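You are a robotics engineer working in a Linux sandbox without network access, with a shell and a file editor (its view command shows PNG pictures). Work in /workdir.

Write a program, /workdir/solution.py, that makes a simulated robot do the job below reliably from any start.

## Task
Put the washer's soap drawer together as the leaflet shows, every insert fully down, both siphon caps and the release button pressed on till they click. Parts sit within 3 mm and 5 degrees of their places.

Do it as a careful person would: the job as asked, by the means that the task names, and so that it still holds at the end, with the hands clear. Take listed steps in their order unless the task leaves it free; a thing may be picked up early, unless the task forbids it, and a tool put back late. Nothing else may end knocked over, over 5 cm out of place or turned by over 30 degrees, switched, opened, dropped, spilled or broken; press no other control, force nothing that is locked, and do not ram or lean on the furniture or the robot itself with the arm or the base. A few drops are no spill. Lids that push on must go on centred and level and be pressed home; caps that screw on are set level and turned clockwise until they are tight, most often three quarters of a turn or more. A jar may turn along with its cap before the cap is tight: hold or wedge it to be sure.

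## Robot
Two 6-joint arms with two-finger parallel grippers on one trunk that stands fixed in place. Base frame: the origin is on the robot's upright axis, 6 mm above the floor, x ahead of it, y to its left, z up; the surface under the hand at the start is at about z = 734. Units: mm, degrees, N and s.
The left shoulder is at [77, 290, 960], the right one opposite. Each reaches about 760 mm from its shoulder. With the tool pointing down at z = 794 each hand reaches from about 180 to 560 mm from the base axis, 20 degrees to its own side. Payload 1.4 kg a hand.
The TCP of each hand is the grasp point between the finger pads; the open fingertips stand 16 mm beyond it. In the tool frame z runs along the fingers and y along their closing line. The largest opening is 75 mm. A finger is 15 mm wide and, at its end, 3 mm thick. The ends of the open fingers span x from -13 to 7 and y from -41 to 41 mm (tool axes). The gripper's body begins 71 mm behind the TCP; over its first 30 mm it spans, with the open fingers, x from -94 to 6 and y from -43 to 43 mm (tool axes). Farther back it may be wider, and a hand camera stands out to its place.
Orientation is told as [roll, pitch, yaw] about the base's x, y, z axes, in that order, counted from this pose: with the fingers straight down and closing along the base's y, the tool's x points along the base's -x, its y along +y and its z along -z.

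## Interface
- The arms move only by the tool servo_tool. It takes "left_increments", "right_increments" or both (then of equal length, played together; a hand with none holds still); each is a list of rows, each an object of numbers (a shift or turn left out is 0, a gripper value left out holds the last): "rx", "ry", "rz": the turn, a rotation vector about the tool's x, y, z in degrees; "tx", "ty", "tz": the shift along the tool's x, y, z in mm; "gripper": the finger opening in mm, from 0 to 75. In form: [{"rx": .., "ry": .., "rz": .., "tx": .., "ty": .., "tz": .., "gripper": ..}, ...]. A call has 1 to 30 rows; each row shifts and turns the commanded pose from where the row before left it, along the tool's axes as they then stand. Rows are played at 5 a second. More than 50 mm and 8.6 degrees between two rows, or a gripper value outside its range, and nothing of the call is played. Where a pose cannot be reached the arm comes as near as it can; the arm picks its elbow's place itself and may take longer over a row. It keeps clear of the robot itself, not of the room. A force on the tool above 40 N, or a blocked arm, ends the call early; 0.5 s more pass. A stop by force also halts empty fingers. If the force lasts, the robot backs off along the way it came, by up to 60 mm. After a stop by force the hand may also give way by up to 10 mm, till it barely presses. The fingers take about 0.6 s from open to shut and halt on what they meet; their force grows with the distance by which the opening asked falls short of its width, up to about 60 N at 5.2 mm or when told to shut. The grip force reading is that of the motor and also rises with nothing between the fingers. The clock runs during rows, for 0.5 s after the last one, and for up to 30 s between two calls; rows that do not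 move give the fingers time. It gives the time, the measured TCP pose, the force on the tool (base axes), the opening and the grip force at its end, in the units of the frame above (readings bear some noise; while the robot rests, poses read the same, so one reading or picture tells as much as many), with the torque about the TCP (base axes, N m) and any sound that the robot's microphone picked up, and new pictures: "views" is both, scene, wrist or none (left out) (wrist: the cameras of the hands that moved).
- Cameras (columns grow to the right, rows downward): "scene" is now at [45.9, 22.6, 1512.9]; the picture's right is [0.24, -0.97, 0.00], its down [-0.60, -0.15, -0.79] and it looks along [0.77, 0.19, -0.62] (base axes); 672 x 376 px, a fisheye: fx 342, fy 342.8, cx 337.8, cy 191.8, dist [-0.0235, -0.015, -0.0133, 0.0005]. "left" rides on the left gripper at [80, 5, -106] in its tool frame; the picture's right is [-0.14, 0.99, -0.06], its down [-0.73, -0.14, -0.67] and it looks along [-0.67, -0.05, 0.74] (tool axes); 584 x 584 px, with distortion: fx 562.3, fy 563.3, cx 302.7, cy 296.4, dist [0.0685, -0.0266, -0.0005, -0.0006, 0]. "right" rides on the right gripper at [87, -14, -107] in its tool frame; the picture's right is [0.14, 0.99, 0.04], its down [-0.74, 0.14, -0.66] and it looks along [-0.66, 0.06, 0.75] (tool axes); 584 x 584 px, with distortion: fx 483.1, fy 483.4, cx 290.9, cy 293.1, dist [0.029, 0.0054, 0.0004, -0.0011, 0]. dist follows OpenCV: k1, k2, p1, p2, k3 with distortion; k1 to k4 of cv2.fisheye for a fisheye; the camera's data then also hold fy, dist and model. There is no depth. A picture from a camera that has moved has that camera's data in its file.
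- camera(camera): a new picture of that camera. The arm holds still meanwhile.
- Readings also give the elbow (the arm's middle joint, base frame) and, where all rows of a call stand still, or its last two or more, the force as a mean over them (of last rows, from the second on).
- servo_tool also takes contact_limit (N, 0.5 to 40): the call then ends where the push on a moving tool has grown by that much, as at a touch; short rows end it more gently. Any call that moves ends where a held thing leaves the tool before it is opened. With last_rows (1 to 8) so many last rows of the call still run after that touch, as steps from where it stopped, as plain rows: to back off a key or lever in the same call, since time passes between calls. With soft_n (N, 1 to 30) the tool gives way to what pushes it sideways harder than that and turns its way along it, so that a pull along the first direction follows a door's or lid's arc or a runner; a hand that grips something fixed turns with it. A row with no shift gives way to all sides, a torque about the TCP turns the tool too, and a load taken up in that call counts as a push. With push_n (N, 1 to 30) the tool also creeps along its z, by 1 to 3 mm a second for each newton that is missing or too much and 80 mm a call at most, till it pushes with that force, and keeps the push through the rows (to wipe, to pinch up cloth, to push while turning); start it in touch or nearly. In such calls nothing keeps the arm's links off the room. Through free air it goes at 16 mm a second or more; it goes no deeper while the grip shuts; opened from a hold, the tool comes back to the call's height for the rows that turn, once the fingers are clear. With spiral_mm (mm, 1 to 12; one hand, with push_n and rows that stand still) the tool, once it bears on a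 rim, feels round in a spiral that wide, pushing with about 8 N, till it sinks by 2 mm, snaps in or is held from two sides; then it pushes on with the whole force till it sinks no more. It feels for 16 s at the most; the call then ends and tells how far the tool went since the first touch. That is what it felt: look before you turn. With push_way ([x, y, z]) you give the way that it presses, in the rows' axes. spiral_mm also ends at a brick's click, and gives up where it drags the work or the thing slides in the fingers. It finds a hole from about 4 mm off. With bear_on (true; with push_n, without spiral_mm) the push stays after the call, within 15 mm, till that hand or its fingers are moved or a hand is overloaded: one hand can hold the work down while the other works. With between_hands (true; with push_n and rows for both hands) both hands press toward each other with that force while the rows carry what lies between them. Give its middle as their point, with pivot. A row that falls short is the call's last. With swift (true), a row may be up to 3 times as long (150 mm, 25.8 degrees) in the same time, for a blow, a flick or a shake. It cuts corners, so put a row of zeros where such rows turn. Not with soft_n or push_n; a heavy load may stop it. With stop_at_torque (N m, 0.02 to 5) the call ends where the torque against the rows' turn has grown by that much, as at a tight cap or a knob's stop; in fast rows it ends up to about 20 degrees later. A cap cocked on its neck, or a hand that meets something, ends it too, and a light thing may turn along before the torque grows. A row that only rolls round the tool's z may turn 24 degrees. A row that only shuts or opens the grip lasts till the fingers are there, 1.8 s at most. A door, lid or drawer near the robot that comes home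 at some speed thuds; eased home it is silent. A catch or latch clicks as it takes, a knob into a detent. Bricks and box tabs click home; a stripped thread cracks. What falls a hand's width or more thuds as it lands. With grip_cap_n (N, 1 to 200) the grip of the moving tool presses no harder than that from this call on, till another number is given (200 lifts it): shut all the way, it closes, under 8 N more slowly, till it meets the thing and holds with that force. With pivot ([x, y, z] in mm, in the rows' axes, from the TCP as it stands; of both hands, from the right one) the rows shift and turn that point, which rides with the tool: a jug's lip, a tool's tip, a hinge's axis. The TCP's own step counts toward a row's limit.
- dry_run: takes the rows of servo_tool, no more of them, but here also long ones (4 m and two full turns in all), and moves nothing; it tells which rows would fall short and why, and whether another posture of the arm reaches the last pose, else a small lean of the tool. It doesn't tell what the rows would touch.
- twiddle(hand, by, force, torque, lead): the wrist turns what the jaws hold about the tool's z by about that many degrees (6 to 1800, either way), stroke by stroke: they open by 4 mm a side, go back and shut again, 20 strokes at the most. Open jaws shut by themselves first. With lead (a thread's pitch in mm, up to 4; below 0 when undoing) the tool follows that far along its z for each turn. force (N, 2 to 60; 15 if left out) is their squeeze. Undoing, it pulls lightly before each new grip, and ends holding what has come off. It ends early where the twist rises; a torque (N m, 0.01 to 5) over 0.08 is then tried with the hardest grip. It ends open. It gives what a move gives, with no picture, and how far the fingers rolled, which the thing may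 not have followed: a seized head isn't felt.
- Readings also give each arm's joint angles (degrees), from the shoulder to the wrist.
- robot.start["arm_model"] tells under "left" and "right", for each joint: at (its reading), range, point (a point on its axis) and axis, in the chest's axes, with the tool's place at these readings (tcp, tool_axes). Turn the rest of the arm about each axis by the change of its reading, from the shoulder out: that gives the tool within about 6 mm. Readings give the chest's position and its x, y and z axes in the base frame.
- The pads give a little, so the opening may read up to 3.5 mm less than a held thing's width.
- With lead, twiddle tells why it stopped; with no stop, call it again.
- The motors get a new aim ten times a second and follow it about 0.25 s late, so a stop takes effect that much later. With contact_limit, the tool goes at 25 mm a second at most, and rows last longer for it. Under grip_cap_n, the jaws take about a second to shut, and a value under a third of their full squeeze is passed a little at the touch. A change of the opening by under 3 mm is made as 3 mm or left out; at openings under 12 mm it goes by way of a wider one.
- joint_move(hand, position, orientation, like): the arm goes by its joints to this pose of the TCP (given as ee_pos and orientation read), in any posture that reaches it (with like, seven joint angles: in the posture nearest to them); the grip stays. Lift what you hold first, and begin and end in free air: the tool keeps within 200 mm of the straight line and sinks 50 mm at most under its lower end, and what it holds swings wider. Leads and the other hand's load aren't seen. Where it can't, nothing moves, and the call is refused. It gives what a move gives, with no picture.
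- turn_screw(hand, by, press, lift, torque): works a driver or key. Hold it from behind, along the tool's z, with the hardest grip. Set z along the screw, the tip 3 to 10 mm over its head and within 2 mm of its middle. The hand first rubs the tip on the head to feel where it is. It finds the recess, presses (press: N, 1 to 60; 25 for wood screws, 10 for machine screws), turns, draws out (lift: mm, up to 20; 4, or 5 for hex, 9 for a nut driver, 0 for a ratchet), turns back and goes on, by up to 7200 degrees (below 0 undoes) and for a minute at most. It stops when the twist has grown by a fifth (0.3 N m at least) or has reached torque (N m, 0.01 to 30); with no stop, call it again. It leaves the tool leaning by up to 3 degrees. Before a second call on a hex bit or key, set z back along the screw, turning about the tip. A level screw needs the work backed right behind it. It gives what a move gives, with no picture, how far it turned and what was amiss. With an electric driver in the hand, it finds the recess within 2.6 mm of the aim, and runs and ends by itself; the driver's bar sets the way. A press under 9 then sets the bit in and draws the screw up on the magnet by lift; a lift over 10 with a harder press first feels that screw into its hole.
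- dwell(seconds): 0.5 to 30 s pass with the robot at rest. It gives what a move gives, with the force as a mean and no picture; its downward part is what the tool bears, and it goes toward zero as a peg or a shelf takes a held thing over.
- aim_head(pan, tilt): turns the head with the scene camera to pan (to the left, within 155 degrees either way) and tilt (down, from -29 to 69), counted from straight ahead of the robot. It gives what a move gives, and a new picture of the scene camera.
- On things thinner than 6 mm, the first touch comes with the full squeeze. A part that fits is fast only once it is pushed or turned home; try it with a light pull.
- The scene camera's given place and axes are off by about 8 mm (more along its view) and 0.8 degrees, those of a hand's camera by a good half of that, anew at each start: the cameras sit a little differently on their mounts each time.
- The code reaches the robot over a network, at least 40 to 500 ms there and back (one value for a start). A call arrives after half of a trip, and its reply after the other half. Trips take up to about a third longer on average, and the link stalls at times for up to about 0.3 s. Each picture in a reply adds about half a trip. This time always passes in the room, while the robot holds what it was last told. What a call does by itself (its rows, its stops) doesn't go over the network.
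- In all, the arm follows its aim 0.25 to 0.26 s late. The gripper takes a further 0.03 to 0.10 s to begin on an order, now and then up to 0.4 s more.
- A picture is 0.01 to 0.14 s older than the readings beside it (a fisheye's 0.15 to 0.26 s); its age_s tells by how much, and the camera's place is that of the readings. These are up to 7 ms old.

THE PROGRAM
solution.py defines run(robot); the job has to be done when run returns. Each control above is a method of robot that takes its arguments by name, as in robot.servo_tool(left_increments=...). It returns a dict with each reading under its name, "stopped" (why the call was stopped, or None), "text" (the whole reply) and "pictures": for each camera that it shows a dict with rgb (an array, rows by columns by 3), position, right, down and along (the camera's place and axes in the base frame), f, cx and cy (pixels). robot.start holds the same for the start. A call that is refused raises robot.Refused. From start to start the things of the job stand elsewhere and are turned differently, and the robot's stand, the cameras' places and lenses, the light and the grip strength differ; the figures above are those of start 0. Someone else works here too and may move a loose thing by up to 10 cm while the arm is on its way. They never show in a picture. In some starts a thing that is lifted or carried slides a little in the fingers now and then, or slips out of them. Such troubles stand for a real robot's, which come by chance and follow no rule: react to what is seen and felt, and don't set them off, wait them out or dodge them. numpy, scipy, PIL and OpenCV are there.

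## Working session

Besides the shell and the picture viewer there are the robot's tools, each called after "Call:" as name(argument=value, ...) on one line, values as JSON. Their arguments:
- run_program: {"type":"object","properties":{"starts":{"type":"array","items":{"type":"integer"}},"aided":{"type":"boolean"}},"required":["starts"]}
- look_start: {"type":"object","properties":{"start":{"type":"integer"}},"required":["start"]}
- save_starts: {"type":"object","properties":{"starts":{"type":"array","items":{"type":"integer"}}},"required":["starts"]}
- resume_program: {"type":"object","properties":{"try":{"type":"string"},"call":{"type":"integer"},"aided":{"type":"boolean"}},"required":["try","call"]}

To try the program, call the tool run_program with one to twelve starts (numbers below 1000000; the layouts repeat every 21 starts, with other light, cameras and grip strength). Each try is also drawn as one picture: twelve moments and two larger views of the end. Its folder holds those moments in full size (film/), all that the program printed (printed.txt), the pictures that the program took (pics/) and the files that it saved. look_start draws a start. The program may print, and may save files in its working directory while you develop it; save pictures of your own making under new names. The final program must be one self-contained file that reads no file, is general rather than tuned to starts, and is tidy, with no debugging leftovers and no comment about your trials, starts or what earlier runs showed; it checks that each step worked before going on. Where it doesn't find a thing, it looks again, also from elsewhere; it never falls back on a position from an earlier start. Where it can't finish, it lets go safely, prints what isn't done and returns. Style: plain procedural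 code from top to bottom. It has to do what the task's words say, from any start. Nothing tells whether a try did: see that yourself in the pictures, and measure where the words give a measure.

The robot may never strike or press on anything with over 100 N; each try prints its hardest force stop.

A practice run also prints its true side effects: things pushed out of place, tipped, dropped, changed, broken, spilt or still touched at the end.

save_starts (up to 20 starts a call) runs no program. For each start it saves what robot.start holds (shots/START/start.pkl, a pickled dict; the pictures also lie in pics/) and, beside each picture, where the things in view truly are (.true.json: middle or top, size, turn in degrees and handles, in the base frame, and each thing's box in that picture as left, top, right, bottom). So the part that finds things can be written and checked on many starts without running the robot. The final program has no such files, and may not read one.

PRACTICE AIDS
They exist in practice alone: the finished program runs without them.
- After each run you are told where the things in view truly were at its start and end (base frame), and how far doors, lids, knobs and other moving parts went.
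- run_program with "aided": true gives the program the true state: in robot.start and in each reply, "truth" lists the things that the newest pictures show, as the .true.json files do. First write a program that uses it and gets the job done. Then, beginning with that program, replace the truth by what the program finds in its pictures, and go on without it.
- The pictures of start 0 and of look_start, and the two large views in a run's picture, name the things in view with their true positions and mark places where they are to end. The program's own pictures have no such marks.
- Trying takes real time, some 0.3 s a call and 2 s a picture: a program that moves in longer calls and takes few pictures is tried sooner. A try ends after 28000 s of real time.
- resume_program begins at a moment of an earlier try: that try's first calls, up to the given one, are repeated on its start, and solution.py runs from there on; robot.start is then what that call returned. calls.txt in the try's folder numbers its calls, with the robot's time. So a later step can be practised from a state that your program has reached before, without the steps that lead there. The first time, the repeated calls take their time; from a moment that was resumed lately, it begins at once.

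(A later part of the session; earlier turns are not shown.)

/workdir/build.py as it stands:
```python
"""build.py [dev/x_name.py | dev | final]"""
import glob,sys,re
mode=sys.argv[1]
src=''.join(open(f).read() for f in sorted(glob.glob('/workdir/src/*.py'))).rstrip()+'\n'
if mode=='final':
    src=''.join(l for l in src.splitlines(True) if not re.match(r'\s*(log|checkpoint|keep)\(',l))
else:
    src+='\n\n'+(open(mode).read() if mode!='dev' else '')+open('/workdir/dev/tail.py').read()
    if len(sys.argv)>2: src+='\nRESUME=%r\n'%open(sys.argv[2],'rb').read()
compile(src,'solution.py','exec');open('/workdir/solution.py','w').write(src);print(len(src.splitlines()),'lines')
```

```bash
cd /workdir; R=$(grep -l "after sync" runs/0[345][0-9]_*/log.txt | grep -v "05[23]_" | sed 's/.log.txt//'); echo $R | wc -w; timeout 300 python dev/bumps.py $R 2>&1 | cut -c1-130 | head -24; sed -n 60,98p src/h_handle.py
```

```text
22
042 2035 divider calls 41 42 [409 287 776] [ 2  0 22  0] ['lift [-0.8 '] divider left
042 2035 divider calls 42 43 [411 287 798] [ 3  0 34  0] [] divider left
042 2035 divider calls 43 44 [414 287 832] [  88 -227    7   -4] ['before sync'] divider left
042 2035 divider calls 48 49 [503  59 839] [ 3 -1 -6  1] ['lined up [-'] divider left
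042 2035 divider calls 54 55 [507  60 834] [ 0  0 -6  0] ['land 1.1 [ '] divider left
042 2035 divider calls 55 56 [507  60 828] [-1  0 -5  0] ['land 1.1 [ '] divider left
042 2035 divider calls 61 62 [506  60 823] [-4  0 -9  1] ['feel 3.7 [ '] divider left
042 2035 divider calls 62 63 [502  60 814] [ 0  0 -5 -1] ['land 1.1 [ '] divider left
042 2035 divider calls 63 64 [502  60 809] [  0   0 -10   0] ['push 0.0 [-'] divider left
042 2035 divider calls 64 65 [502  60 799] [ 1  0 -9  0] ['push 0.0 [ '] divider left
042 2035 divider calls 65 66 [503  60 790] [  0   1 -10   0] ['push 0.0 [ '] divider left
042 2036 divider calls 44 45 [469 115 790] [ 0  0 16  0] ['lift [ 0.7 '] divider right
042 2036 divider calls 45 46 [469 115 806] [ 1  1 29  0] [] divider right
042 2036 divider calls 46 47 [470 116 835] [  42 -206   15  -10] ['before sync'] divider right
042 2036 divider calls 51 52 [511 -90 848] [ 6  5 -5  2] ['lined up [ '] divider right
042 2036 divider calls 55 56 [518 -85 843] [-2 -1 -8  0] ['land 1.1 [ '] divider right
042 2036 divider calls 56 57 [516 -86 835] [ 0  0 -6  0] ['land 1.1 [ '] divider right
042 2036 divider calls 57 58 [516 -86 829] [  0   1 -14   0] ['push 0.0 [ '] divider right
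042 2036 divider calls 58 59 [516 -85 815] [  0  -1 -12   0] ['push 0.0 [ '] divider right
042 2036 divider calls 59 60 [516 -86 803] [ 1  1 -9  0] ['push 0.0 [-'] divider right
042 2036 grille calls 71 72 [ 549 -414  771] [13 94  0 -3] ['before sync'] grille right
042 3017 divider calls 42 43 [542 236 792] [ 2 -1 21  0] ['lift [-0.4 '] divider left
042 3017 divider calls 43 44 [544 235 813] [ 1  0 32  0] [] divider left
042 3017 divider calls 44 45 [545 235 845] [ -48 -205   10  -11] ['before sync'] divider left
    return False


def scoop(robot, hand, goal, gap):
    """Narrow fingers whose closing line slopes, and slide them down and on till the part lies deep between them.
    Then shut them with the lower one on the ground, and gently, so that the part does not shoot away."""
    upward, miss = goal[:3, 1] * np.sign(goal[2, 1]), apply(tool_now(hand) - goal, PINCH)
    play(robot, hand, [ARMS[hand]["aim"]] * 2, gap)
    for force in (1, 2, 2.6, 3.3, 4.2, 5.3, 6.5):
        lean_on(robot, hand, 1.5 * (miss[2] > 2), force * unit(upward * (1, 1, 0)))
        miss = apply(tool_now(hand) - goal, PINCH)
        log("  sloping", force, miss, miss @ upward, ARMS[hand]["force"])
        if miss @ upward > (1 if force < 2 else -1) or force > 13 * upward[2] - 0.5:
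            break
    miss = jog_level(robot, hand, goal, 2)
    lean_on(robot, hand, 1.5 * (miss[2] > 2), np.zeros(3))
    play(robot, hand, [ARMS[hand]["aim"]] * 8, 0, grip_cap_n=GENTLE_GRIP)


def grasp(robot, part, move, goal):
    """Shut the fingers, which stand near the goal pose, on a part. Tells whether they hold it."""
    hand = move["hand"]
    grip, width, _ = (column[move["grip"]] for column in grip_table(hand, part["kind"]))
    relax(robot, hand, min(width + 16, move["opening"]))
    if part["pose"] is not None:
        jog_level(robot, hand, straddling(goal, ARMS[hand]["gap"] - width), 3.7)
        if abs(goal[2, 1]) > 0.15:
            scoop(robot, hand, goal, width + 5)
    play(robot, hand, [ARMS[hand]["aim"]] * 3, 0, grip_cap_n=FULL_GRIP)
    log("gripped", ARMS[hand]["gap"], difference(tool_now(hand), goal, apply(goal, PINCH)))
    if not max(width - 4.5, 0.6) < ARMS[hand]["gap"] < width + 2:
        relax(robot, hand, move["opening"])
        return False
    slip = apply(inv(tool_now(hand)) @ goal, PINCH) - PINCH
    part.update(pose=None, in_hand=shifted(inv(grip), slip * (1, 0, 1)), width=width, grip=move["grip"])
    ARMS[hand]["held"] = part
    return True
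```

```bash
cd /workdir && python build.py final && python dev/unused.py; awk 'length>120' solution.py; grep -n "DEV\b\|log(\|truth\|open(" solution.py; cp solution.py final_054.py; rm -rf /tmp/src_bak19; cp -r src /tmp/src_bak19; python -c "
for s in (9465, 9467, 9462, 9455, 9458, 9463, 9460, 9461, 9466, 9453, 9470, 2031): print(s%21,end=' ')"; df -h /workdir | tail -1
```

```text
2264 lines
unused global run
1401:# A tint is log(red / green) and log(blue / green). Each camera learns those of three surfaces at these points.
1416:    levels = np.log(rgb + np.float32(3))
1435:            misfits.append(off[..., 0] ** 2 + off[..., 1] ** 2 + 2 * float(np.log(spread).sum()))
15 17 12 5 8 13 10 11 16 3 20 15 /dev/vda        252G   16G   66G  19% /
```

Call:
run_program(starts=[10500,10501,10502,10504,10506,10507,10509,10514,10515,10518,10519,10520])

```text
start 10500: the program ran to its end; ended at 975 s after 454 calls; force stops 0; side effects: none; picture: runs/054_start10500/film.png
truly, at the start (base frame, mm): grey divider middle [515.0, 223.0, 778.0], turned -86.0 degrees; green liquid gate middle [420.0, 195.0, 778.0], turned -105.0 degrees; yellow strainer middle [394.0, -291.0, 778.0], turned 13.0 degrees; blue grille middle [547.0, -324.0, 758.0], turned 18.0 degrees; front panel middle [520.0, 337.0, 780.0], turned 139.0 degrees; blue siphon cap middle [489.0, 191.0, 755.0], turned 123.0 degrees; blue siphon cap middle [555.0, -238.0, 755.0], turned -161.0 degrees; orange release button middle [466.0, -212.0, 754.0], turned -131.0 degrees; soap drawer middle [450.0, -14.0, 771.0], turned -86.0 degrees; drawer work board middle [489.0, 0.0, 748.0], turned -86.0 degrees
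truly, at the end (base frame, mm): grey divider middle [479.0, -1.0, 782.0], turned -87.0 degrees; green liquid gate middle [418.0, 20.0, 782.0], turned -86.0 degrees; yellow strainer middle [426.0, -90.0, 782.0], turned 94.0 degrees; blue grille middle [483.0, -57.0, 798.0], turned 94.0 degrees; front panel middle [441.0, 118.0, 781.0], turned -86.0 degrees; blue siphon cap middle [475.0, 57.0, 769.0], turned 0.0 degrees
The soap drawer is put together.

start 10501: the program ran to its end; ended at 889 s after 466 calls; force stops 0; side effects: none; picture: runs/054_start10501/film.png
truly, at the start (base frame, mm): grey divider middle [454.0, 224.0, 774.0], turned 97.0 degrees; green liquid gate middle [558.0, 236.0, 774.0], turned 97.0 degrees; yellow strainer middle [426.0, -277.0, 768.0], turned 109.0 degrees; blue grille middle [627.0, -194.0, 755.0], turned 32.0 degrees; front panel middle [444.0, 279.0, 776.0], turned -46.0 degrees; blue siphon cap middle [658.0, 280.0, 739.0], turned -6.0 degrees; blue siphon cap middle [558.0, -153.0, 751.0], turned 157.0 degrees; orange release button middle [518.0, -164.0, 750.0], turned 38.0 degrees
truly, at the end (base frame, mm): grey divider middle [534.0, 11.0, 778.0], turned 97.0 degrees; green liquid gate middle [473.0, 30.0, 778.0], turned 97.0 degrees; yellow strainer middle [486.0, -79.0, 778.0], turned 97.0 degrees; blue grille middle [541.0, -43.0, 795.0], turned 97.0 degrees; front panel middle [490.0, 128.0, 777.0], turned -83.0 degrees; blue siphon cap middle [527.0, 69.0, 766.0], turned -135.0 degrees; orange release button middle [520.0, -119.0, 787.0], turned 25.0 degrees
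The soap drawer is put together.

start 10502: the program ran to its end; ended at 1008 s after 529 calls; force stops 0; side effects: none; picture: runs/054_start10502/film.png
truly, at the start (base frame, mm): grey divider middle [557.0, 159.0, 774.0], turned 80.0 degrees; green liquid gate middle [447.0, 152.0, 774.0], turned 93.0 degrees; yellow strainer middle [428.0, -378.0, 774.0], turned 99.0 degrees; blue grille middle [633.0, -352.0, 754.0], turned 12.0 degrees; front panel middle [507.0, 271.0, 776.0], turned -65.0 degrees; blue siphon cap middle [566.0, 236.0, 751.0], turned 128.0 degrees; blue siphon cap middle [514.0, 104.0, 751.0], turned -147.0 degrees; orange release button middle [400.0, -313.0, 738.0], turned -117.0 degrees; soap drawer middle [485.0, -57.0, 767.0], turned -87.0 degrees; drawer work board middle [525.0, -43.0, 744.0], turned -87.0 degrees
truly, at the end (base frame, mm): grey divider middle [514.0, -44.0, 778.0], turned 94.0 degrees; green liquid gate middle [454.0, -22.0, 778.0], turned 93.0 degrees; yellow strainer middle [461.0, -132.0, 778.0], turned 93.0 degrees; blue grille middle [517.0, -99.0, 794.0], turned 93.0 degrees; front panel middle [477.0, 75.0, 777.0], turned -86.0 degrees; blue siphon cap middle [510.0, 14.0, 765.0], turned 178.0 degrees; orange release button middle [492.0, -173.0, 786.0], turned 143.0 degrees
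The soap drawer is put together.

start 10504: the program ran to its end; ended at 1343 s after 620 calls; force stops 0; side effects: none; picture: runs/054_start10504/film.png
truly, at the start (base frame, mm): grey divider middle [482.0, 218.0, 787.0], turned 96.0 degrees; green liquid gate middle [572.0, 171.0, 787.0], turned 78.0 degrees; yellow strainer middle [409.0, -362.0, 787.0], turned 179.0 degrees; blue grille middle [500.0, -276.0, 768.0], turned 2.0 degrees; front panel middle [494.0, 264.0, 789.0], turned 101.0 degrees; blue siphon cap middle [661.0, 224.0, 764.0], turned 101.0 degrees; blue siphon cap middle [646.0, -205.0, 758.0], turned 8.0 degrees; orange release button middle [359.0, -307.0, 754.0], turned 92.0 degrees; soap drawer middle [484.0, -35.0, 780.0], turned -96.0 degrees; drawer work board middle [525.0, -28.0, 757.0], turned -96.0 degrees
truly, at the end (base frame, mm): grey divider middle [515.0, -28.0, 791.0], turned 84.0 degrees; green liquid gate middle [459.0, 3.0, 791.0], turned 84.0 degrees; yellow strainer middle [448.0, -106.0, 791.0], turned -96.0 degrees; blue grille middle [509.0, -82.0, 808.0], turned 84.0 degrees; front panel middle [497.0, 96.0, 790.0], turned -96.0 degrees; blue siphon cap middle [520.0, 31.0, 778.0], turned 170.0 degrees
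The soap drawer is put together.

start 10506: the program ran to its end; ended at 950 s after 490 calls; force stops 0; side effects: none; picture: runs/054_start10506/film.png
truly, at the start (base frame, mm): grey divider middle [448.0, 190.0, 774.0], turned 100.0 degrees; green liquid gate middle [547.0, 151.0, 774.0], turned 73.0 degrees; yellow strainer middle [489.0, -285.0, 774.0], turned 40.0 degrees; blue grille middle [583.0, -380.0, 755.0], turned -27.0 degrees; front panel middle [602.0, 282.0, 776.0], turned -19.0 degrees; blue siphon cap middle [414.0, 112.0, 751.0], turned -88.0 degrees; orange release button middle [446.0, -435.0, 738.0], turned 44.0 degrees
truly, at the end (base frame, mm): grey divider middle [506.0, -48.0, 778.0], turned 91.0 degrees; green liquid gate middle [447.0, -24.0, 778.0], turned 91.0 degrees; yellow strainer middle [449.0, -134.0, 778.0], turned 91.0 degrees; blue grille middle [507.0, -104.0, 795.0], turned 91.0 degrees; front panel middle [474.0, 72.0, 777.0], turned -89.0 degrees; blue siphon cap middle [505.0, 10.0, 765.0], turned -96.0 degrees
The soap drawer is put together.

start 10507: the program ran to its end; ended at 857 s after 467 calls; force stops 0; side effects: none; picture: runs/054_start10507/film.png
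truly, at the start (base frame, mm): grey divider middle [575.0, 63.0, 783.0], turned 100.0 degrees; green liquid gate middle [466.0, 88.0, 783.0], turned 88.0 degrees; yellow strainer middle [444.0, -522.0, 771.0], turned 137.0 degrees; blue grille middle [546.0, -421.0, 764.0], turned 177.0 degrees; front panel middle [447.0, 183.0, 785.0], turned 21.0 degrees; blue siphon cap middle [632.0, -245.0, 760.0], turned -94.0 degrees; blue siphon cap middle [522.0, -324.0, 760.0], turned 169.0 degrees; orange release button middle [436.0, -451.0, 759.0], turned -101.0 degrees; soap drawer middle [482.0, -144.0, 776.0], turned -92.0 degrees; drawer work board middle [523.0, -135.0, 753.0], turned -92.0 degrees
truly, at the end (base frame, mm): grey divider middle [513.0, -134.0, 787.0], turned 88.0 degrees; green liquid gate middle [455.0, -106.0, 787.0], turned 88.0 degrees; yellow strainer middle [451.0, -216.0, 787.0], turned 88.0 degrees; blue grille middle [510.0, -190.0, 804.0], turned -92.0 degrees; front panel middle [488.0, -12.0, 786.0], turned -92.0 degrees; blue siphon cap middle [515.0, -76.0, 774.0], turned 131.0 degrees; orange release button middle [478.0, -260.0, 795.0], turned -120.0 degrees; soap drawer middle [483.0, -144.0, 776.0], turned -92.0 degrees
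The soap drawer is put together.

start 10509: the program ran to its end; ended at 848 s after 459 calls; force stops 0; side effects: none; picture: runs/054_start10509/film.png
truly, at the start (base frame, mm): grey divider middle [457.0, 84.0, 782.0], turned 79.0 degrees; green liquid gate middle [564.0, 32.0, 782.0], turned 69.0 degrees; yellow strainer middle [438.0, -344.0, 782.0], turned 66.0 degrees; blue grille middle [489.0, -485.0, 763.0], turned -44.0 degrees; front panel middle [499.0, 176.0, 784.0], turned -115.0 degrees; blue siphon cap middle [569.0, -374.0, 759.0], turned -120.0 degrees; orange release button middle [403.0, -472.0, 758.0], turned -7.0 degrees
truly, at the end (base frame, mm): grey divider middle [484.0, -159.0, 786.0], turned 86.0 degrees; green liquid gate middle [427.0, -131.0, 786.0], turned 86.0 degrees; yellow strainer middle [420.0, -240.0, 786.0], turned 86.0 degrees; blue grille middle [480.0, -216.0, 803.0], turned 86.0 degrees; front panel middle [462.0, -37.0, 785.0], turned -94.0 degrees; blue siphon cap middle [488.0, -102.0, 773.0], turned -102.0 degrees; orange release button middle [446.0, -285.0, 794.0], turned -37.0 degrees; soap drawer middle [454.0, -169.0, 775.0], turned -94.0 degrees; drawer work board middle [495.0, -160.0, 752.0], turned -94.0 degrees
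The soap drawer is put together.

start 10514: the program ran to its end; ended at 1088 s after 507 calls; force stops 0; side effects: none; picture: runs/054_start10514/film.png
truly, at the start (base frame, mm): grey divider middle [542.0, 236.0, 774.0], turned -76.0 degrees; green liquid gate middle [445.0, 232.0, 774.0], turned -86.0 degrees; yellow strainer middle [492.0, -275.0, 774.0], turned 111.0 degrees; blue grille middle [615.0, -260.0, 755.0], turned -139.0 degrees; front panel middle [465.0, 327.0, 776.0], turned -88.0 degrees; blue siphon cap middle [604.0, 275.0, 751.0], turned 38.0 degrees; blue siphon cap middle [545.0, -149.0, 751.0], turned 46.0 degrees; orange release button middle [395.0, -247.0, 738.0], turned -35.0 degrees; soap drawer middle [473.0, 17.0, 767.0], turned -86.0 degrees; drawer work board middle [512.0, 32.0, 744.0], turned -86.0 degrees
truly, at the end (base frame, mm): grey divider middle [501.0, 30.0, 778.0], turned -86.0 degrees; green liquid gate middle [441.0, 52.0, 778.0], turned -86.0 degrees; yellow strainer middle [449.0, -58.0, 778.0], turned 94.0 degrees; blue grille middle [506.0, -25.0, 795.0], turned -86.0 degrees; front panel middle [465.0, 149.0, 777.0], turned -86.0 degrees; blue siphon cap middle [498.0, 89.0, 766.0], turned 60.0 degrees
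The soap drawer is put together.

start 10515: the program ran to its end; ended at 1065 s after 517 calls; force stops 0; side effects: none; picture: runs/054_start10515/film.png
truly, at the start (base frame, mm): grey divider middle [426.0, 175.0, 786.0], turned 76.0 degrees; green liquid gate middle [551.0, 131.0, 786.0], turned 77.0 degrees; yellow strainer middle [386.0, -276.0, 786.0], turned 50.0 degrees; blue grille middle [631.0, -385.0, 765.0], turned 1.0 degrees; front panel middle [506.0, 274.0, 788.0], turned 88.0 degrees; blue siphon cap middle [563.0, -88.0, 763.0], turned 179.0 degrees; blue siphon cap middle [633.0, -330.0, 751.0], turned -3.0 degrees; orange release button middle [454.0, -434.0, 750.0], turned -30.0 degrees
truly, at the end (base frame, mm): grey divider middle [490.0, -67.0, 790.0], turned 90.0 degrees; green liquid gate middle [432.0, -42.0, 790.0], turned 90.0 degrees; yellow strainer middle [432.0, -151.0, 790.0], turned 90.0 degrees; blue grille middle [491.0, -123.0, 807.0], turned 90.0 degrees; front panel middle [462.0, 55.0, 789.0], turned -90.0 degrees; blue siphon cap middle [491.0, -9.0, 777.0], turned 161.0 degrees; orange release button middle [461.0, -194.0, 798.0], turned -43.0 degrees
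The soap drawer is put together.

start 10518: the program ran to its end; ended at 963 s after 491 calls; force stops 0; side effects: none; picture: runs/054_start10518/film.png
truly, at the start (base frame, mm): grey divider middle [445.0, 179.0, 784.0], turned 95.0 degrees; yellow strainer middle [430.0, -226.0, 784.0], turned -147.0 degrees; blue grille middle [596.0, -203.0, 764.0], turned 79.0 degrees; front panel middle [532.0, 282.0, 786.0], turned -113.0 degrees; blue siphon cap middle [637.0, -105.0, 761.0], turned 122.0 degrees; blue siphon cap middle [545.0, -364.0, 761.0], turned -45.0 degrees; orange release button middle [520.0, -297.0, 760.0], turned -178.0 degrees
truly, at the end (base frame, mm): grey divider middle [513.0, -15.0, 788.0], turned 94.0 degrees; green liquid gate middle [453.0, 5.0, 788.0], turned 94.0 degrees; yellow strainer middle [460.0, -104.0, 788.0], turned -86.0 degrees; blue grille middle [516.0, -72.0, 804.0], turned 94.0 degrees; front panel middle [475.0, 103.0, 787.0], turned -86.0 degrees; blue siphon cap middle [509.0, 43.0, 775.0], turned -46.0 degrees; orange release button middle [492.0, -145.0, 796.0], turned 152.0 degrees
The soap drawer is put together.

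start 10519: the program ran to its end; ended at 944 s after 535 calls; force stops 0; side effects: none; picture: runs/054_start10519/film.png
truly, at the start (base frame, mm): grey divider middle [408.0, 288.0, 788.0], turned 100.0 degrees; green liquid gate middle [515.0, 284.0, 788.0], turned 97.0 degrees; yellow strainer middle [492.0, -152.0, 788.0], turned -175.0 degrees; blue grille middle [562.0, -240.0, 769.0], turned 167.0 degrees; front panel middle [455.0, 319.0, 790.0], turned -100.0 degrees; blue siphon cap middle [592.0, -69.0, 765.0], turned 80.0 degrees; blue siphon cap middle [554.0, -95.0, 765.0], turned 96.0 degrees; orange release button middle [452.0, -297.0, 764.0], turned -43.0 degrees
truly, at the end (base frame, mm): grey divider middle [504.0, 63.0, 792.0], turned 97.0 degrees; green liquid gate middle [443.0, 81.0, 792.0], turned 97.0 degrees; yellow strainer middle [456.0, -29.0, 792.0], turned -83.0 degrees; blue grille middle [511.0, 8.0, 809.0], turned 97.0 degrees; front panel middle [460.0, 179.0, 791.0], turned -83.0 degrees; blue siphon cap middle [497.0, 120.0, 779.0], turned -150.0 degrees
The soap drawer is put together.

start 10520: the program ran to its end; ended at 899 s after 452 calls; force stops 0; side effects: none; picture: runs/054_start10520/film.png
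truly, at the start (base frame, mm): green liquid gate middle [560.0, 136.0, 784.0], turned 92.0 degrees; yellow strainer middle [382.0, -417.0, 777.0], turned 126.0 degrees; blue grille middle [549.0, -414.0, 764.0], turned 105.0 degrees; front panel middle [563.0, 199.0, 786.0], turned -81.0 degrees; blue siphon cap middle [615.0, -258.0, 761.0], turned 131.0 degrees; orange release button middle [395.0, -220.0, 748.0], turned 180.0 degrees; soap drawer middle [488.0, -98.0, 777.0], turned -88.0 degrees; drawer work board middle [527.0, -85.0, 754.0], turned -88.0 degrees
truly, at the end (base frame, mm): grey divider middle [516.0, -86.0, 788.0], turned 92.0 degrees; yellow strainer middle [461.0, -173.0, 788.0], turned 92.0 degrees; blue grille middle [518.0, -142.0, 804.0], turned -88.0 degrees; front panel middle [483.0, 33.0, 787.0], turned -88.0 degrees; blue siphon cap middle [515.0, -28.0, 775.0], turned 138.0 degrees
The soap drawer is put together.
```

```bash
cd /workdir && cat dev/verify2.py; echo ----; cat dev/verify3.py; echo ----; cat dev/verify.py | head -40; ls runs/054_start10500; head -c 600 runs/054_start10500/calls.txt; python dev/verify2.py 054
```

```text
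import sys,glob,json,cv2,numpy as np
exec(open('/workdir/solution.py').read())
def load(f):
    j=json.load(open(f.replace('.png','.json')));j['rgb']=cv2.imread(f)[...,::-1].copy();return make_view(j)
tiles=[]
for d in sorted(glob.glob('/workdir/runs/%s*'%sys.argv[1])):
    head=load(d+'/pics/003_scene.png');board=find_station(head)['pose']
    end=cv2.imread(sorted(glob.glob(d+'/film/*.png'))[-1])
    u,v=(project(head,apply(board,(10,0,30)))*end.shape[1]/672).astype(int);r=int(75*end.shape[1]/672);v+=r//4
    t=cv2.resize(end[v-r*2//3:v+r*2//3,u-r:u+r],(450,300),interpolation=cv2.INTER_CUBIC)
    t=np.clip(t*(110/t.mean()),0,255).astype(np.uint8)
    cv2.putText(t,d[-4:],(5,20),0,0.7,(0,255,255),2);tiles.append(t)
cv2.imwrite('/tmp/m.png',np.vstack([np.hstack(tiles[i:i+4]) for i in range(0,len(tiles),4)]))
----
"""verify3.py prefix : measure the second cap in wrist pictures taken before the grille covers it"""
import sys,glob,json,cv2,numpy as np
exec(open('/workdir/solution.py').read())
np.set_printoptions(precision=1,suppress=True)
def load(f):
    j=json.load(open(f.replace('.png','.json')));j['rgb']=cv2.imread(f)[...,::-1].copy();return make_view(j)
for d in sorted(glob.glob('/workdir/runs/%s*'%sys.argv[1])):
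    board=find_station(load(d+'/pics/003_scene.png'))['pose']
    files=[f for f in sorted(glob.glob(d+'/pics/*.png'),key=lambda f:int(f.split('/')[-1].split('_')[0])) if 'scene' not in f]
    best=None;tried=0
    for f in files[-50:-68:-1]:
        v=load(f);top=apply(board,[(65,LANE,36)]);px=project(v,top)[0]
        if not (60<px.min() and px.max()<524) or not in_sight(v,top,[(DRAWER,board)]).all(): continue
        tried+=1
        fit=search_about(v,STATION,board,60,9);e=edged(v)
        dr=fit_edges([e],DRAWER,fit['pose'],trust([2]*3+[.5]*3),(3,2,1.5));D=dr['pose'];p=D@pose(STEPS[1]['seat'])
        r=max((fit_edges([e],CAP,p@pose(h*Z),trust([.3,.3,3,.4,.4,.3]),(3,2,1.5),[(DRAWER,D)]) for h in (0,2,4,6,9)),key=lambda r:r['score'])
        if dr['score']>0.35 and (best is None or r['score']>best[0]): best=(r['score'],dr['score'],(inv(p)@r['pose'])[:3,3],f.split('/')[-1])
        if best and best[0]>0.6 or tried>=7: break
    print(d[-9:],best and ('cap fit %.2f drawer fit %.2f'%best[:2],best[2],best[3]),flush=True)
----
"""verify.py prefix : measure the seated parts in a run's wrist pictures (offline)"""
import sys,glob,json,cv2,numpy as np
exec(open('/workdir/solution.py').read())
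np.set_printoptions(precision=1,suppress=True,linewidth=200)
def load(f):
    j=json.load(open(f.replace('.png','.json')));j['rgb']=cv2.imread(f)[...,::-1].copy();return make_view(j)
for d in sorted(glob.glob('/workdir/runs/%s*'%sys.argv[1])):
    board=find_station(load(d+'/pics/003_scene.png'))['pose']
    files=[f for f in sorted(glob.glob(d+'/pics/*.png'),key=lambda f:int(f.split('/')[-1].split('_')[0])) if 'scene' not in f]
    out={}
    for f in files[-2:]:
        v=load(f)
        WORLD['parts']=[dict(kind=s['kind'],pose=board@pose(s['seat'])) for s in STEPS]
        fit=search_about(v,STATION,board,60,9);D=fit['pose']
        seats=[(KINDS[s['kind']]['shape'],D@pose(s['seat'])) for s in STEPS]
        e=edged(v);D=fit_edges([e],DRAWER,D,trust([2]*3+[.5]*3),(3,2,1.5),seats)['pose']
        seats=[(KINDS[s['kind']]['shape'],D@pose(s['seat'])) for s in STEPS]
        for i,s in enumerate(STEPS):
            sh,p=seats[i];scr=[(DRAWER,D)]+seats[:i]+seats[i+1:]
            r=max((fit_edges([e],sh,p@pose(h*Z),trust([.3,.3,3,.4,.4,.3],D[:3,:3]),(3,2,1.5),scr) for h in (0,2,4,6,9)),key=lambda r:r['score'])
            q=r['score']*min(r['count'],40)
            if q>out.get(s['name'],(0,))[0]: out[s['name']]=(q,r['score'],(inv(p)@r['pose'])[2,3])
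    print(d[-9:],' '.join('%s %.1f(%.2f)'%(k.split()[-1][:4],v[2],v[1]) for k,v in out.items()),flush=True)
calls.txt
film
film.png
pics
printed.txt
solution.py
1 1.8 s joint_move
2 3.2 s joint_move
3 4.8 s aim_head
4 13.7 s servo_tool
5 14.2 s camera
6 28.8 s servo_tool
7 29.1 s camera
8 34.5 s servo_tool
9 34.8 s camera
10 40.1 s servo_tool
11 40.4 s camera
12 45.6 s servo_tool
13 45.9 s camera
14 51.4 s servo_tool
15 55.5 s servo_tool
16 55.9 s camera
17 69.1 s servo_tool
18 69.5 s camera
19 74.6 s servo_tool
20 75.0 s camera
21 80.5 s servo_tool
22 80.8 s camera
23 85.3 s servo_tool
24 85.7 s camera
25 89.5 s servo_tool
26 89.9 s camera
27 96.5 s servo_tool
28 97.0 s camera
29 103.3 s servo_tool
30 119.6 s servo_tool
31 120.0 s camera
32 133.4 s s
```

View /tmp/m.png

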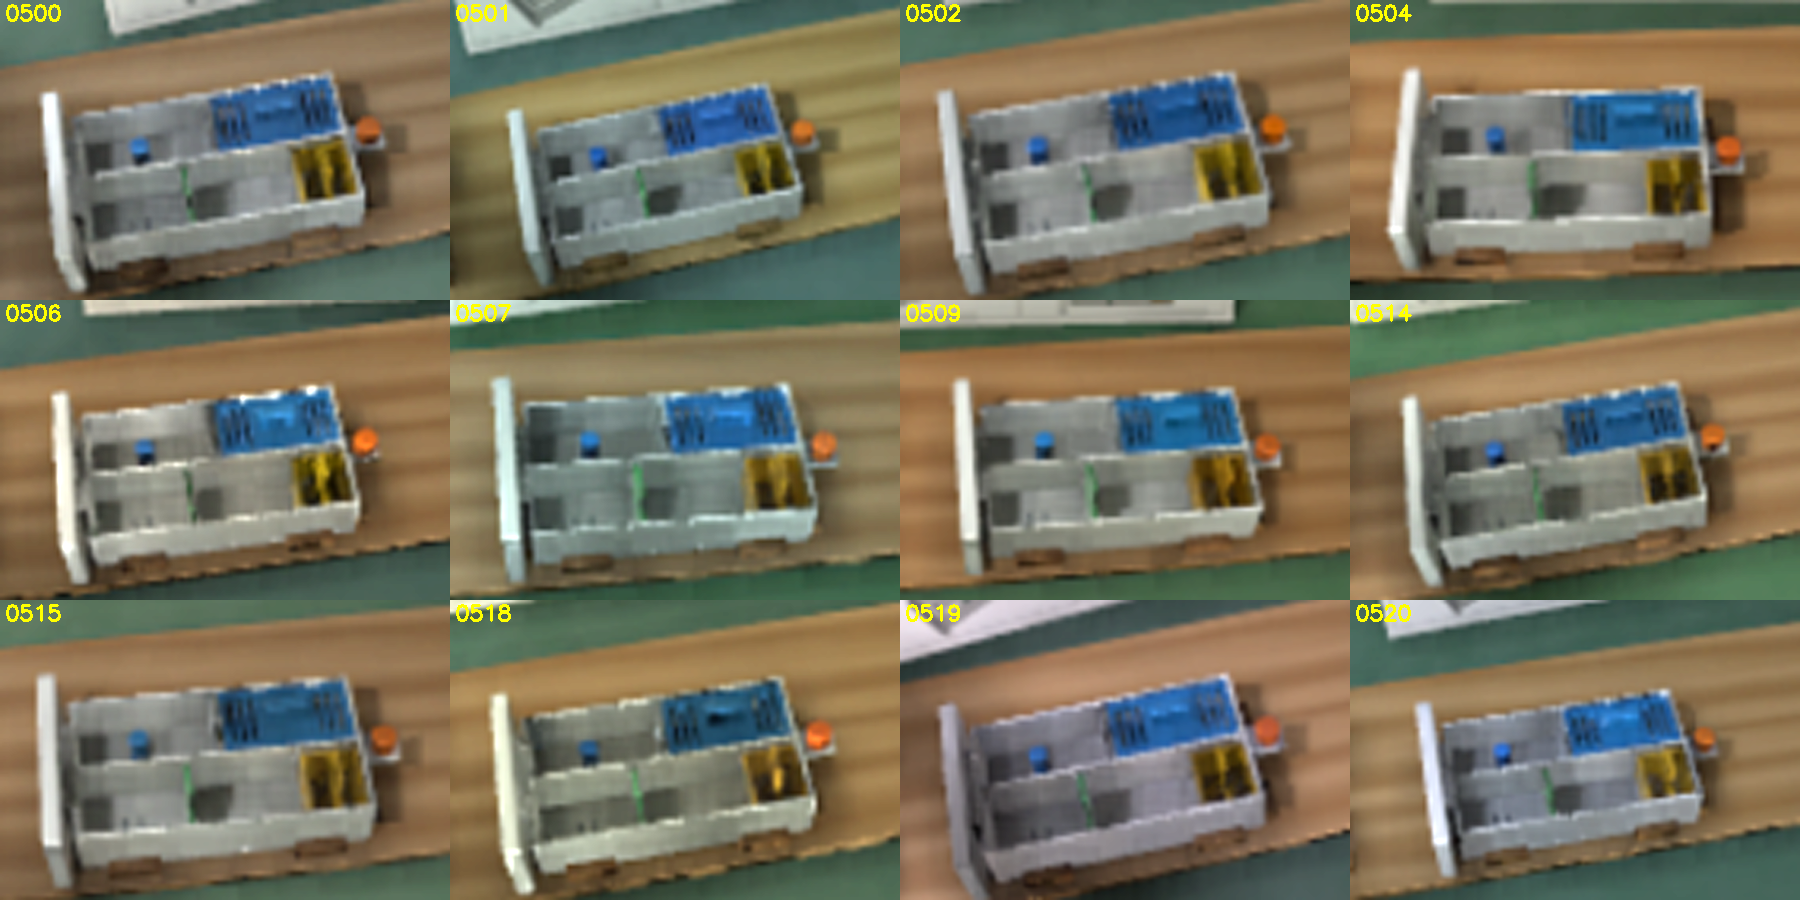

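```bash
cd /workdir && (timeout 550 python dev/verify.py 054 > /tmp/v1.txt 2>&1 &) ; timeout 550 python dev/verify3.py 054 2>&1 | cut -c1-130; sleep 5; cut -c1-160 /tmp/v1.txt; for r in runs/054*; do echo -n "${r: -5}: "; grep aim_head $r/calls.txt | awk '{printf "%s ", $1}'; echo -n " pics $(ls $r/pics/*.png | wc -l); "; done; echo; cut -d' ' -f4- runs/054*/calls.txt | sort | uniq -c | sort -rn | head
```

```text
tart10500 ('cap fit 0.67 drawer fit 0.66', array([0. , 0.1, 0.3]), '256_right.png')
tart10501 ('cap fit 0.66 drawer fit 0.54', array([0.1, 0.2, 0.2]), '248_right.png')
tart10502 ('cap fit 0.73 drawer fit 0.68', array([0. , 0.1, 0.2]), '325_right.png')
tart10504 ('cap fit 0.54 drawer fit 0.51', array([-0.1,  0. ,  0.2]), '364_left.png')
tart10506 ('cap fit 0.62 drawer fit 0.56', array([0. , 0. , 0.2]), '286_left.png')
tart10507 ('cap fit 0.50 drawer fit 0.55', array([-0.1,  0.4, -1.2]), '232_left.png')
tart10509 ('cap fit 0.68 drawer fit 0.63', array([ 0. , -0.1, -0.6]), '232_left.png')
tart10514 ('cap fit 0.71 drawer fit 0.63', array([-0. , -0.1,  0.3]), '299_right.png')
tart10515 ('cap fit 0.68 drawer fit 0.61', array([ 0. , -0.1,  0.4]), '299_right.png')
tart10518 ('cap fit 0.71 drawer fit 0.69', array([0. , 0.1, 0.2]), '287_right.png')
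tart10519 ('cap fit 0.61 drawer fit 0.61', array([0.1, 0.2, 0.2]), '301_right.png')
tart10520 ('cap fit 0.76 drawer fit 0.60', array([ 0. , -0.2, -0.4]), '251_left.png')
tart10500 cap -0.3(0.65) divi 0.7(0.69) gate 0.1(0.56) pane -0.2(0.78) gril -0.1(0.80)
tart10501 cap 0.2(0.75) pane 0.2(0.61) divi 0.0(0.69) gril 0.5(0.68) gate 0.3(0.57) stra -1.3(0.72)
tart10502 cap 0.2(0.68) divi 0.3(0.66) gate 0.3(0.56) pane -0.1(0.73) gril 0.9(0.84)
tart10504 cap 0.3(0.57) divi 4.1(0.46) gril 4.6(0.66) gate 4.0(0.54) pane 2.5(0.60)
tart10506 cap -0.2(0.67) divi 0.0(0.68) gril -0.3(0.19) gate 0.4(0.68) stra 9.5(0.32) pane 0.1(0.60)
tart10507 cap 0.2(0.62) divi 0.3(0.51) gate -0.2(0.67) pane 1.0(0.66) gril 0.1(0.43) stra -0.1(0.55) butt -1.6(0.66)
tart10509 cap 0.3(0.65) divi 1.0(0.72) gril 0.1(0.78) gate 0.5(0.58) pane 0.2(0.58)
tart10514 cap 1.7(0.58) divi 3.3(0.47) gate 3.5(0.44) pane 1.0(0.56) gril 3.9(0.72)
tart10515 cap 0.3(0.63) divi 0.1(0.62) gril -0.6(0.75) gate 0.1(0.52) pane 0.4(0.48) stra 10.2(0.10)
tart10518 cap 0.3(0.74) divi 0.6(0.51) gril -0.7(0.58) gate 4.7(0.50) pane 2.8(0.64)
tart10519 cap 1.4(0.47) divi 3.8(0.49) gril 3.2(0.66) gate 3.0(0.32) pane 0.9(0.56) stra 4.8(0.44)
tart10520 cap -2.0(0.57) divi 0.0(0.34) gate -0.5(0.43) pane 7.2(0.69) gril -0.0(0.60)
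10500: 3  pics 94; 10501: 3  pics 93; 10502: 3 153  pics 108; 10504: 3 66 542  pics 119; 10506: 3  pics 96; 10507: 3  pics 94; 10509: 3  pics 95; 10514: 3  pics 100; 10515: 3  pics 104; 10518: 3  pics 98; 10519: 3  pics 101; 10520: 3 69  pics 98; 
   4496 servo_tool
   1148 camera
    327 joint_move
     16 aim_head
```

```bash
cd /workdir && sed -n '/^# .*[Ii]nsert\|^def /p' src/i_insert.py; sed -n '/^def press/,$p' src/i_insert.py | grep -v "^ *log("
```

```text
def with_caps(shape, spacing):
def shows_drawer(view, point):
def find_drawer_again(robot, hand):
def watch(robot, holder, point):
def views_of(robot, cameras, point):
def take_aim(robot, cameras, radius):
def misplacement(hand, seat):
def tool_for(hand, seat, offset):
def line_up(robot, hand, step, seat):
def land(robot, hand, step, seat):
def feel_in(robot, cameras, step, seat):
def has_snapped():
def push_home(robot, hand, step, home, point):
def press_on(robot, hand, step, seat):
def is_seated(robot, cameras, part, seat):
def insert(robot, hand, step, target):
def press_on(robot, hand, step, seat):
    """Press a part that was let go loose on its seat with the lowest corner of the shut fingertips."""
    top, rotation = apply(seat, KINDS[step["kind"]]["shape"]["size"] * Z), tool_now(hand)[:3, :3]
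    corner = np.array([np.clip(-60 * rotation[2, 0], -5, 5), 0, FINGERTIP])
    home = within_reach(hand, pose(top, rotation) @ pose(-corner))
    relax(robot, hand, 0)
    views_of(robot, [hand], top)
    go_straight(robot, hand, shifted(home, 8 * Z), 7)
    settle(robot, hand, home, corner)
    push_home(robot, hand, step, home, corner)
    rise(robot, hand, 50, 7)


def is_seated(robot, cameras, part, seat):
    """Look whether a part that was pushed home and let go sits fully down."""
    views, heights = views_of(robot, cameras, seat[:3, 3] + 30 * Z), np.outer(np.arange(-2, 50, 0.7), Z)
    fit = track(part, views, seat, trust([0.3, 0.3, 3, 0.4, 0.4, 0.3]), heights) if views else None
    if fit and fit["merit"] > 0.3:
        part["pose"] = fit["pose"]
    elif not inspect(robot, part):
        raise lose(part)
    miss = difference(part["pose"], seat, apply(seat, KINDS[part["kind"]]["shape"]["middle"]))
    return norm(miss[:3]) < 2.7 and angle_between(part["pose"][:3, 2], Z) < 4


def insert(robot, hand, step, target):
    """Put the held part in its seat and let go of it."""
    part, in_drawer = ARMS[hand]["held"], inv(WORLD["drawer"]) @ target
    for _ in range(5):
        seat = WORLD["drawer"] @ in_drawer
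        cameras = line_up(robot, hand, step, seat)
        WORLD["sounds"].clear()
        if not cameras:
            find_drawer_again(robot, other_hand(hand))
        elif (feel_in(robot, cameras, step, seat)
              and push_home(robot, hand, step, seat @ inv(part["in_hand"]), part["in_hand"][:3, 3])):
            let_go(robot, hand, 8)
            for _ in range(2):
                if step["snaps"] and not has_snapped():
                    press_on(robot, hand, step, seat)
            if not (has_snapped() if step["snaps"] else is_seated(robot, cameras, part, seat)):
                raise Trouble(f"the {step['name']} is not fully down")
            part.update(pose=seat, done=True)
            return
        else:
            lift(robot, hand, OVER_DRAWER - step["seat"][2] - misplacement(hand, seat)[2])
    raise Trouble(f"the {step['name']} does not go in")
```

```bash
cd /workdir && cat dev/pics.py; for a in "10502 153" "10504 66" "10504 542" "10520 69"; do set -- $a; echo "== $1 call $2: $(sed -n "$(($2-14)),$(($2+3))p" runs/054_start$1/calls.txt | awk '{printf "%s ", substr($4,1,3)}')"; done; for s in 10502 10504 10520; do echo $s; ls runs/054_start$s/pics/*.png | sed 's/.*\///;s/.png//' | sort -n | grep -B6 -A2 scene | tail -n +8 | tr '\n' ' '; echo; done
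```

```text
"""pics.py rundir name name ... [rundir name ...] -> /tmp/m.png"""
import cv2,numpy as np,sys,glob,os
t=[]
for a in sys.argv[1:]:
    if os.path.isdir(a): d=a;continue
    f=glob.glob(f'{d}/pics/{a}_*.png')[0];im=cv2.imread(f)
    im=im[40:376,150:486] if 'scene' in f else im[::-1,::-1]
    im=cv2.resize(im.copy(),(400,400));im=np.clip(im*(100/im.mean()),0,255).astype(np.uint8)
    cv2.putText(im,d[-4:]+' '+os.path.basename(f)[:-4],(5,20),0,0.6,(0,255,255),2);t.append(im)
while len(t)%4: t.append(t[0]*0)
cv2.imwrite('/tmp/m.png',np.vstack([np.hstack(t[i:i+4]) for i in range(0,len(t),4)]))
== 10502 call 153: ser ser ser ser ser ser ser cam ser ser joi cam ser ser aim ser cam ser 
== 10504 call 66: ser ser ser ser ser ser ser joi cam ser ser joi ser ser aim ser cam ser 
== 10504 call 542: cam ser ser ser ser ser ser ser ser ser ser joi ser ser aim ser cam ser 
== 10520 call 69: ser ser ser ser ser ser ser cam ser ser joi cam ser ser aim ser cam ser 
10502
129_right 149_left 152_left 165_left 174_left 179_right 182_scene 184_left 187_right 
10504
034_right 036_right 039_right 044_left 048_left 079_left 086_scene 088_left 091_left -- 551_right 552_left 560_right 561_left 577_left 580_left 594_scene 596_left 598_left 
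10520
038_right 043_left 047_left 071_left 080_left 085_right 089_scene 091_left 094_left 
```

```bash
cd /workdir && python dev/pics.py runs/054_start10502 174 179 182 187 runs/054_start10504 048 079 086 088 577 580 594 596 runs/054_start10520 080 085 089 094
```

```text
(no output)
```

View /tmp/m.png

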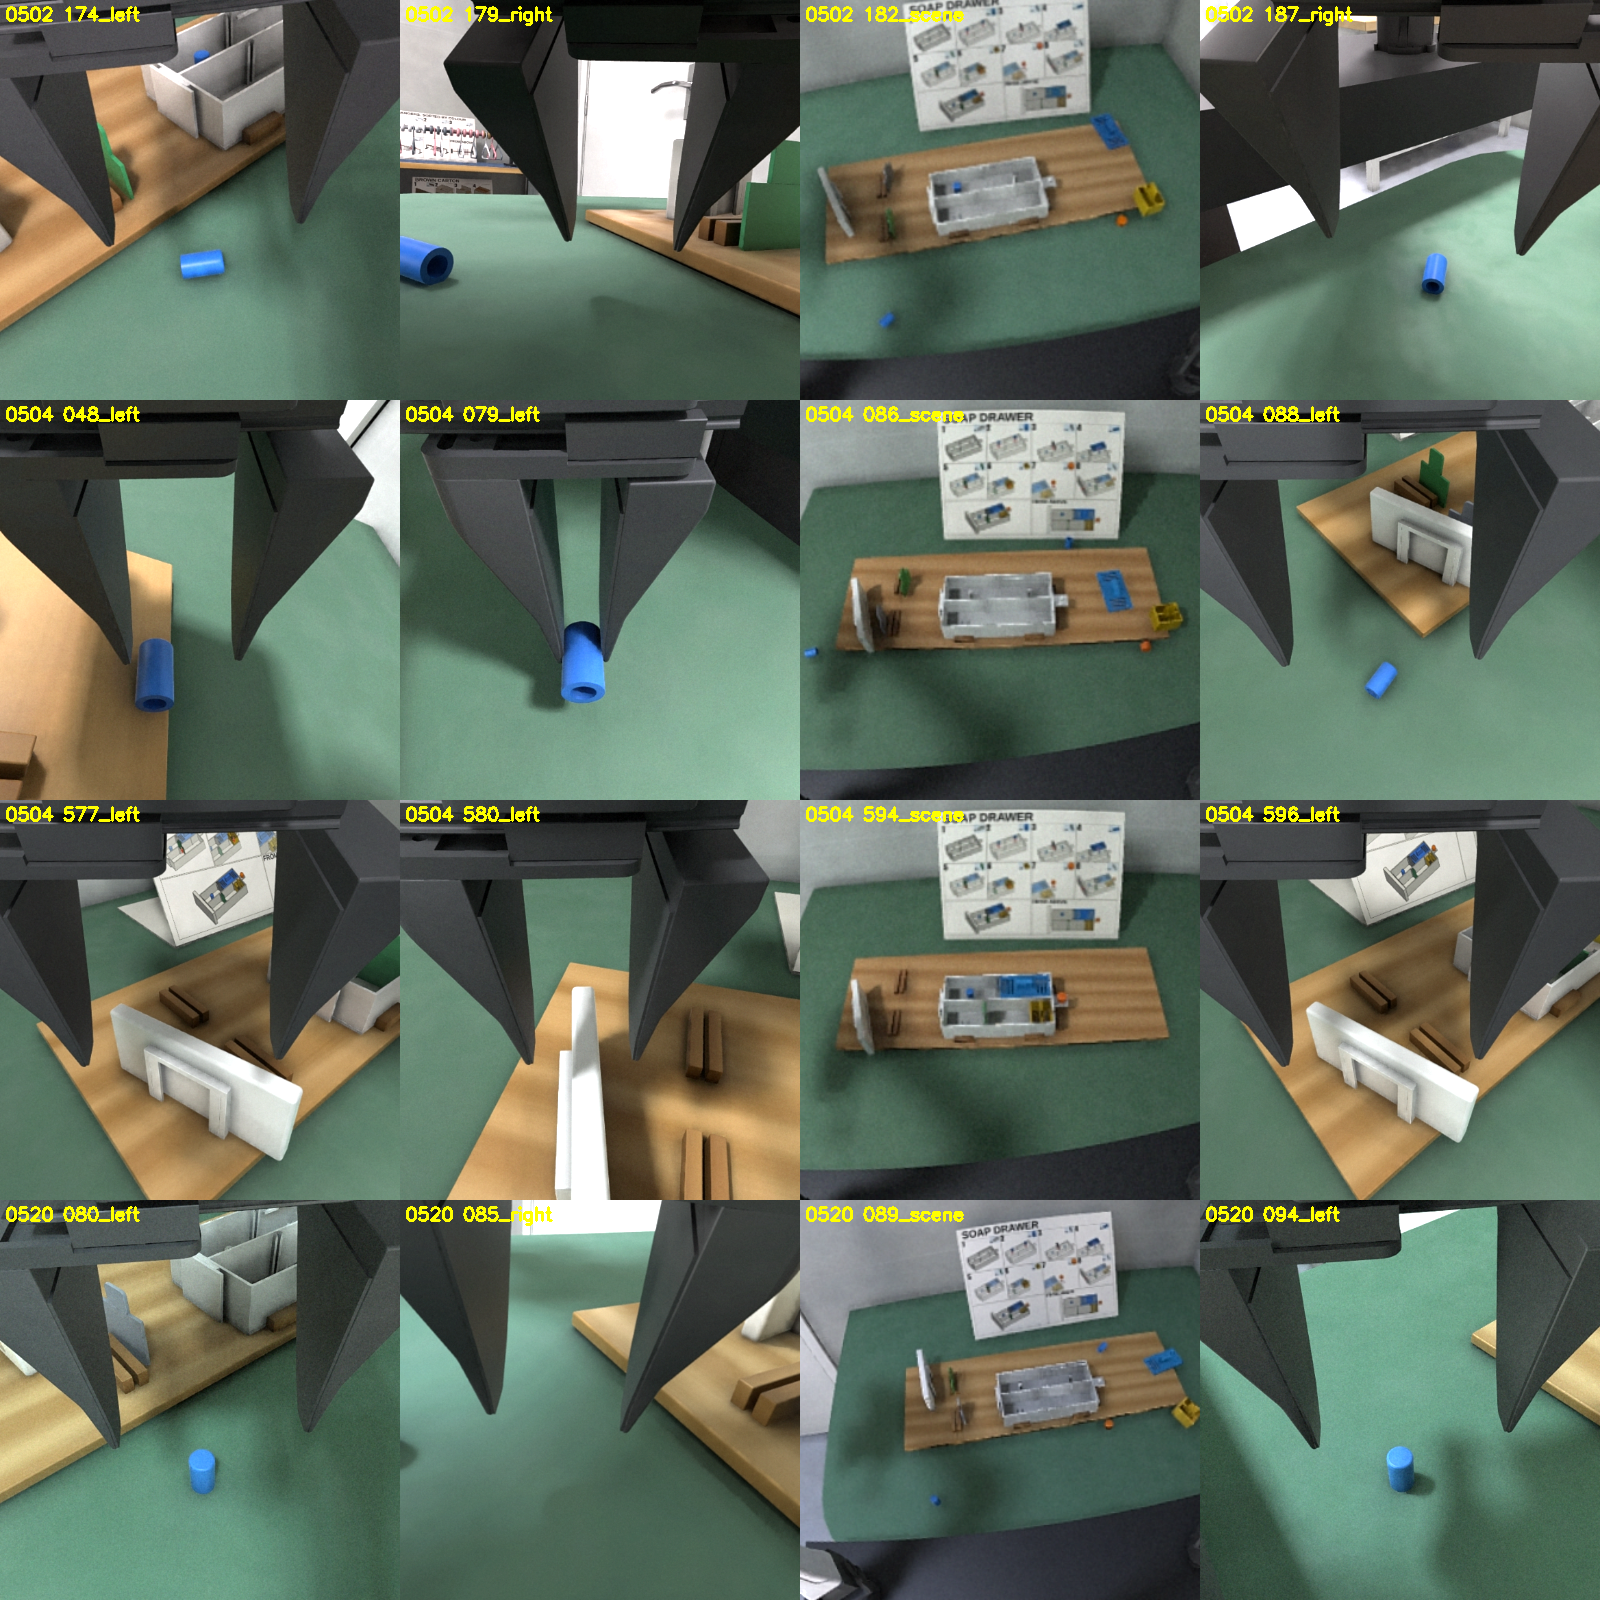

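```bash
cd /workdir && cmp solution.py runs/054_start10500/solution.py && cmp solution.py final_054.py && echo identical; grep -n "^import\|^from" solution.py; grep -n "print(" solution.py | cut -c1-130; grep -niE "#.*(trial|start [0-9]|earlier run|debug|todo)" solution.py; sed -n 1,14p solution.py
```

```text
identical
7:import re
9:import cv2
10:import numpy as np
11:from scipy import ndimage
12:from scipy.spatial.transform import Rotation
2254:        print(f"Stopped because {trouble}. Not done: {', '.join(step['name'] for step in left_to_do)}.")
2262:            print(f"The {hand} hand is not clear: {trouble}.")
2264:        print("The soap drawer is put together.")
"""Puts the washer's soap drawer together in the order of its leaflet.

The cameras find the drawer and its parts by fitting their shapes to the pictures; the drawer also serves to learn
the arms' errors. Each part is taken, regripped if it lies awkwardly, lined up by sight, felt into its seat and pushed
home. A step counts as done when the part has clicked or is seen to be fully down.
"""
import re

import cv2
import numpy as np
from scipy import ndimage
from scipy.spatial.transform import Rotation

# ---------------------------------------------------------------------------
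```

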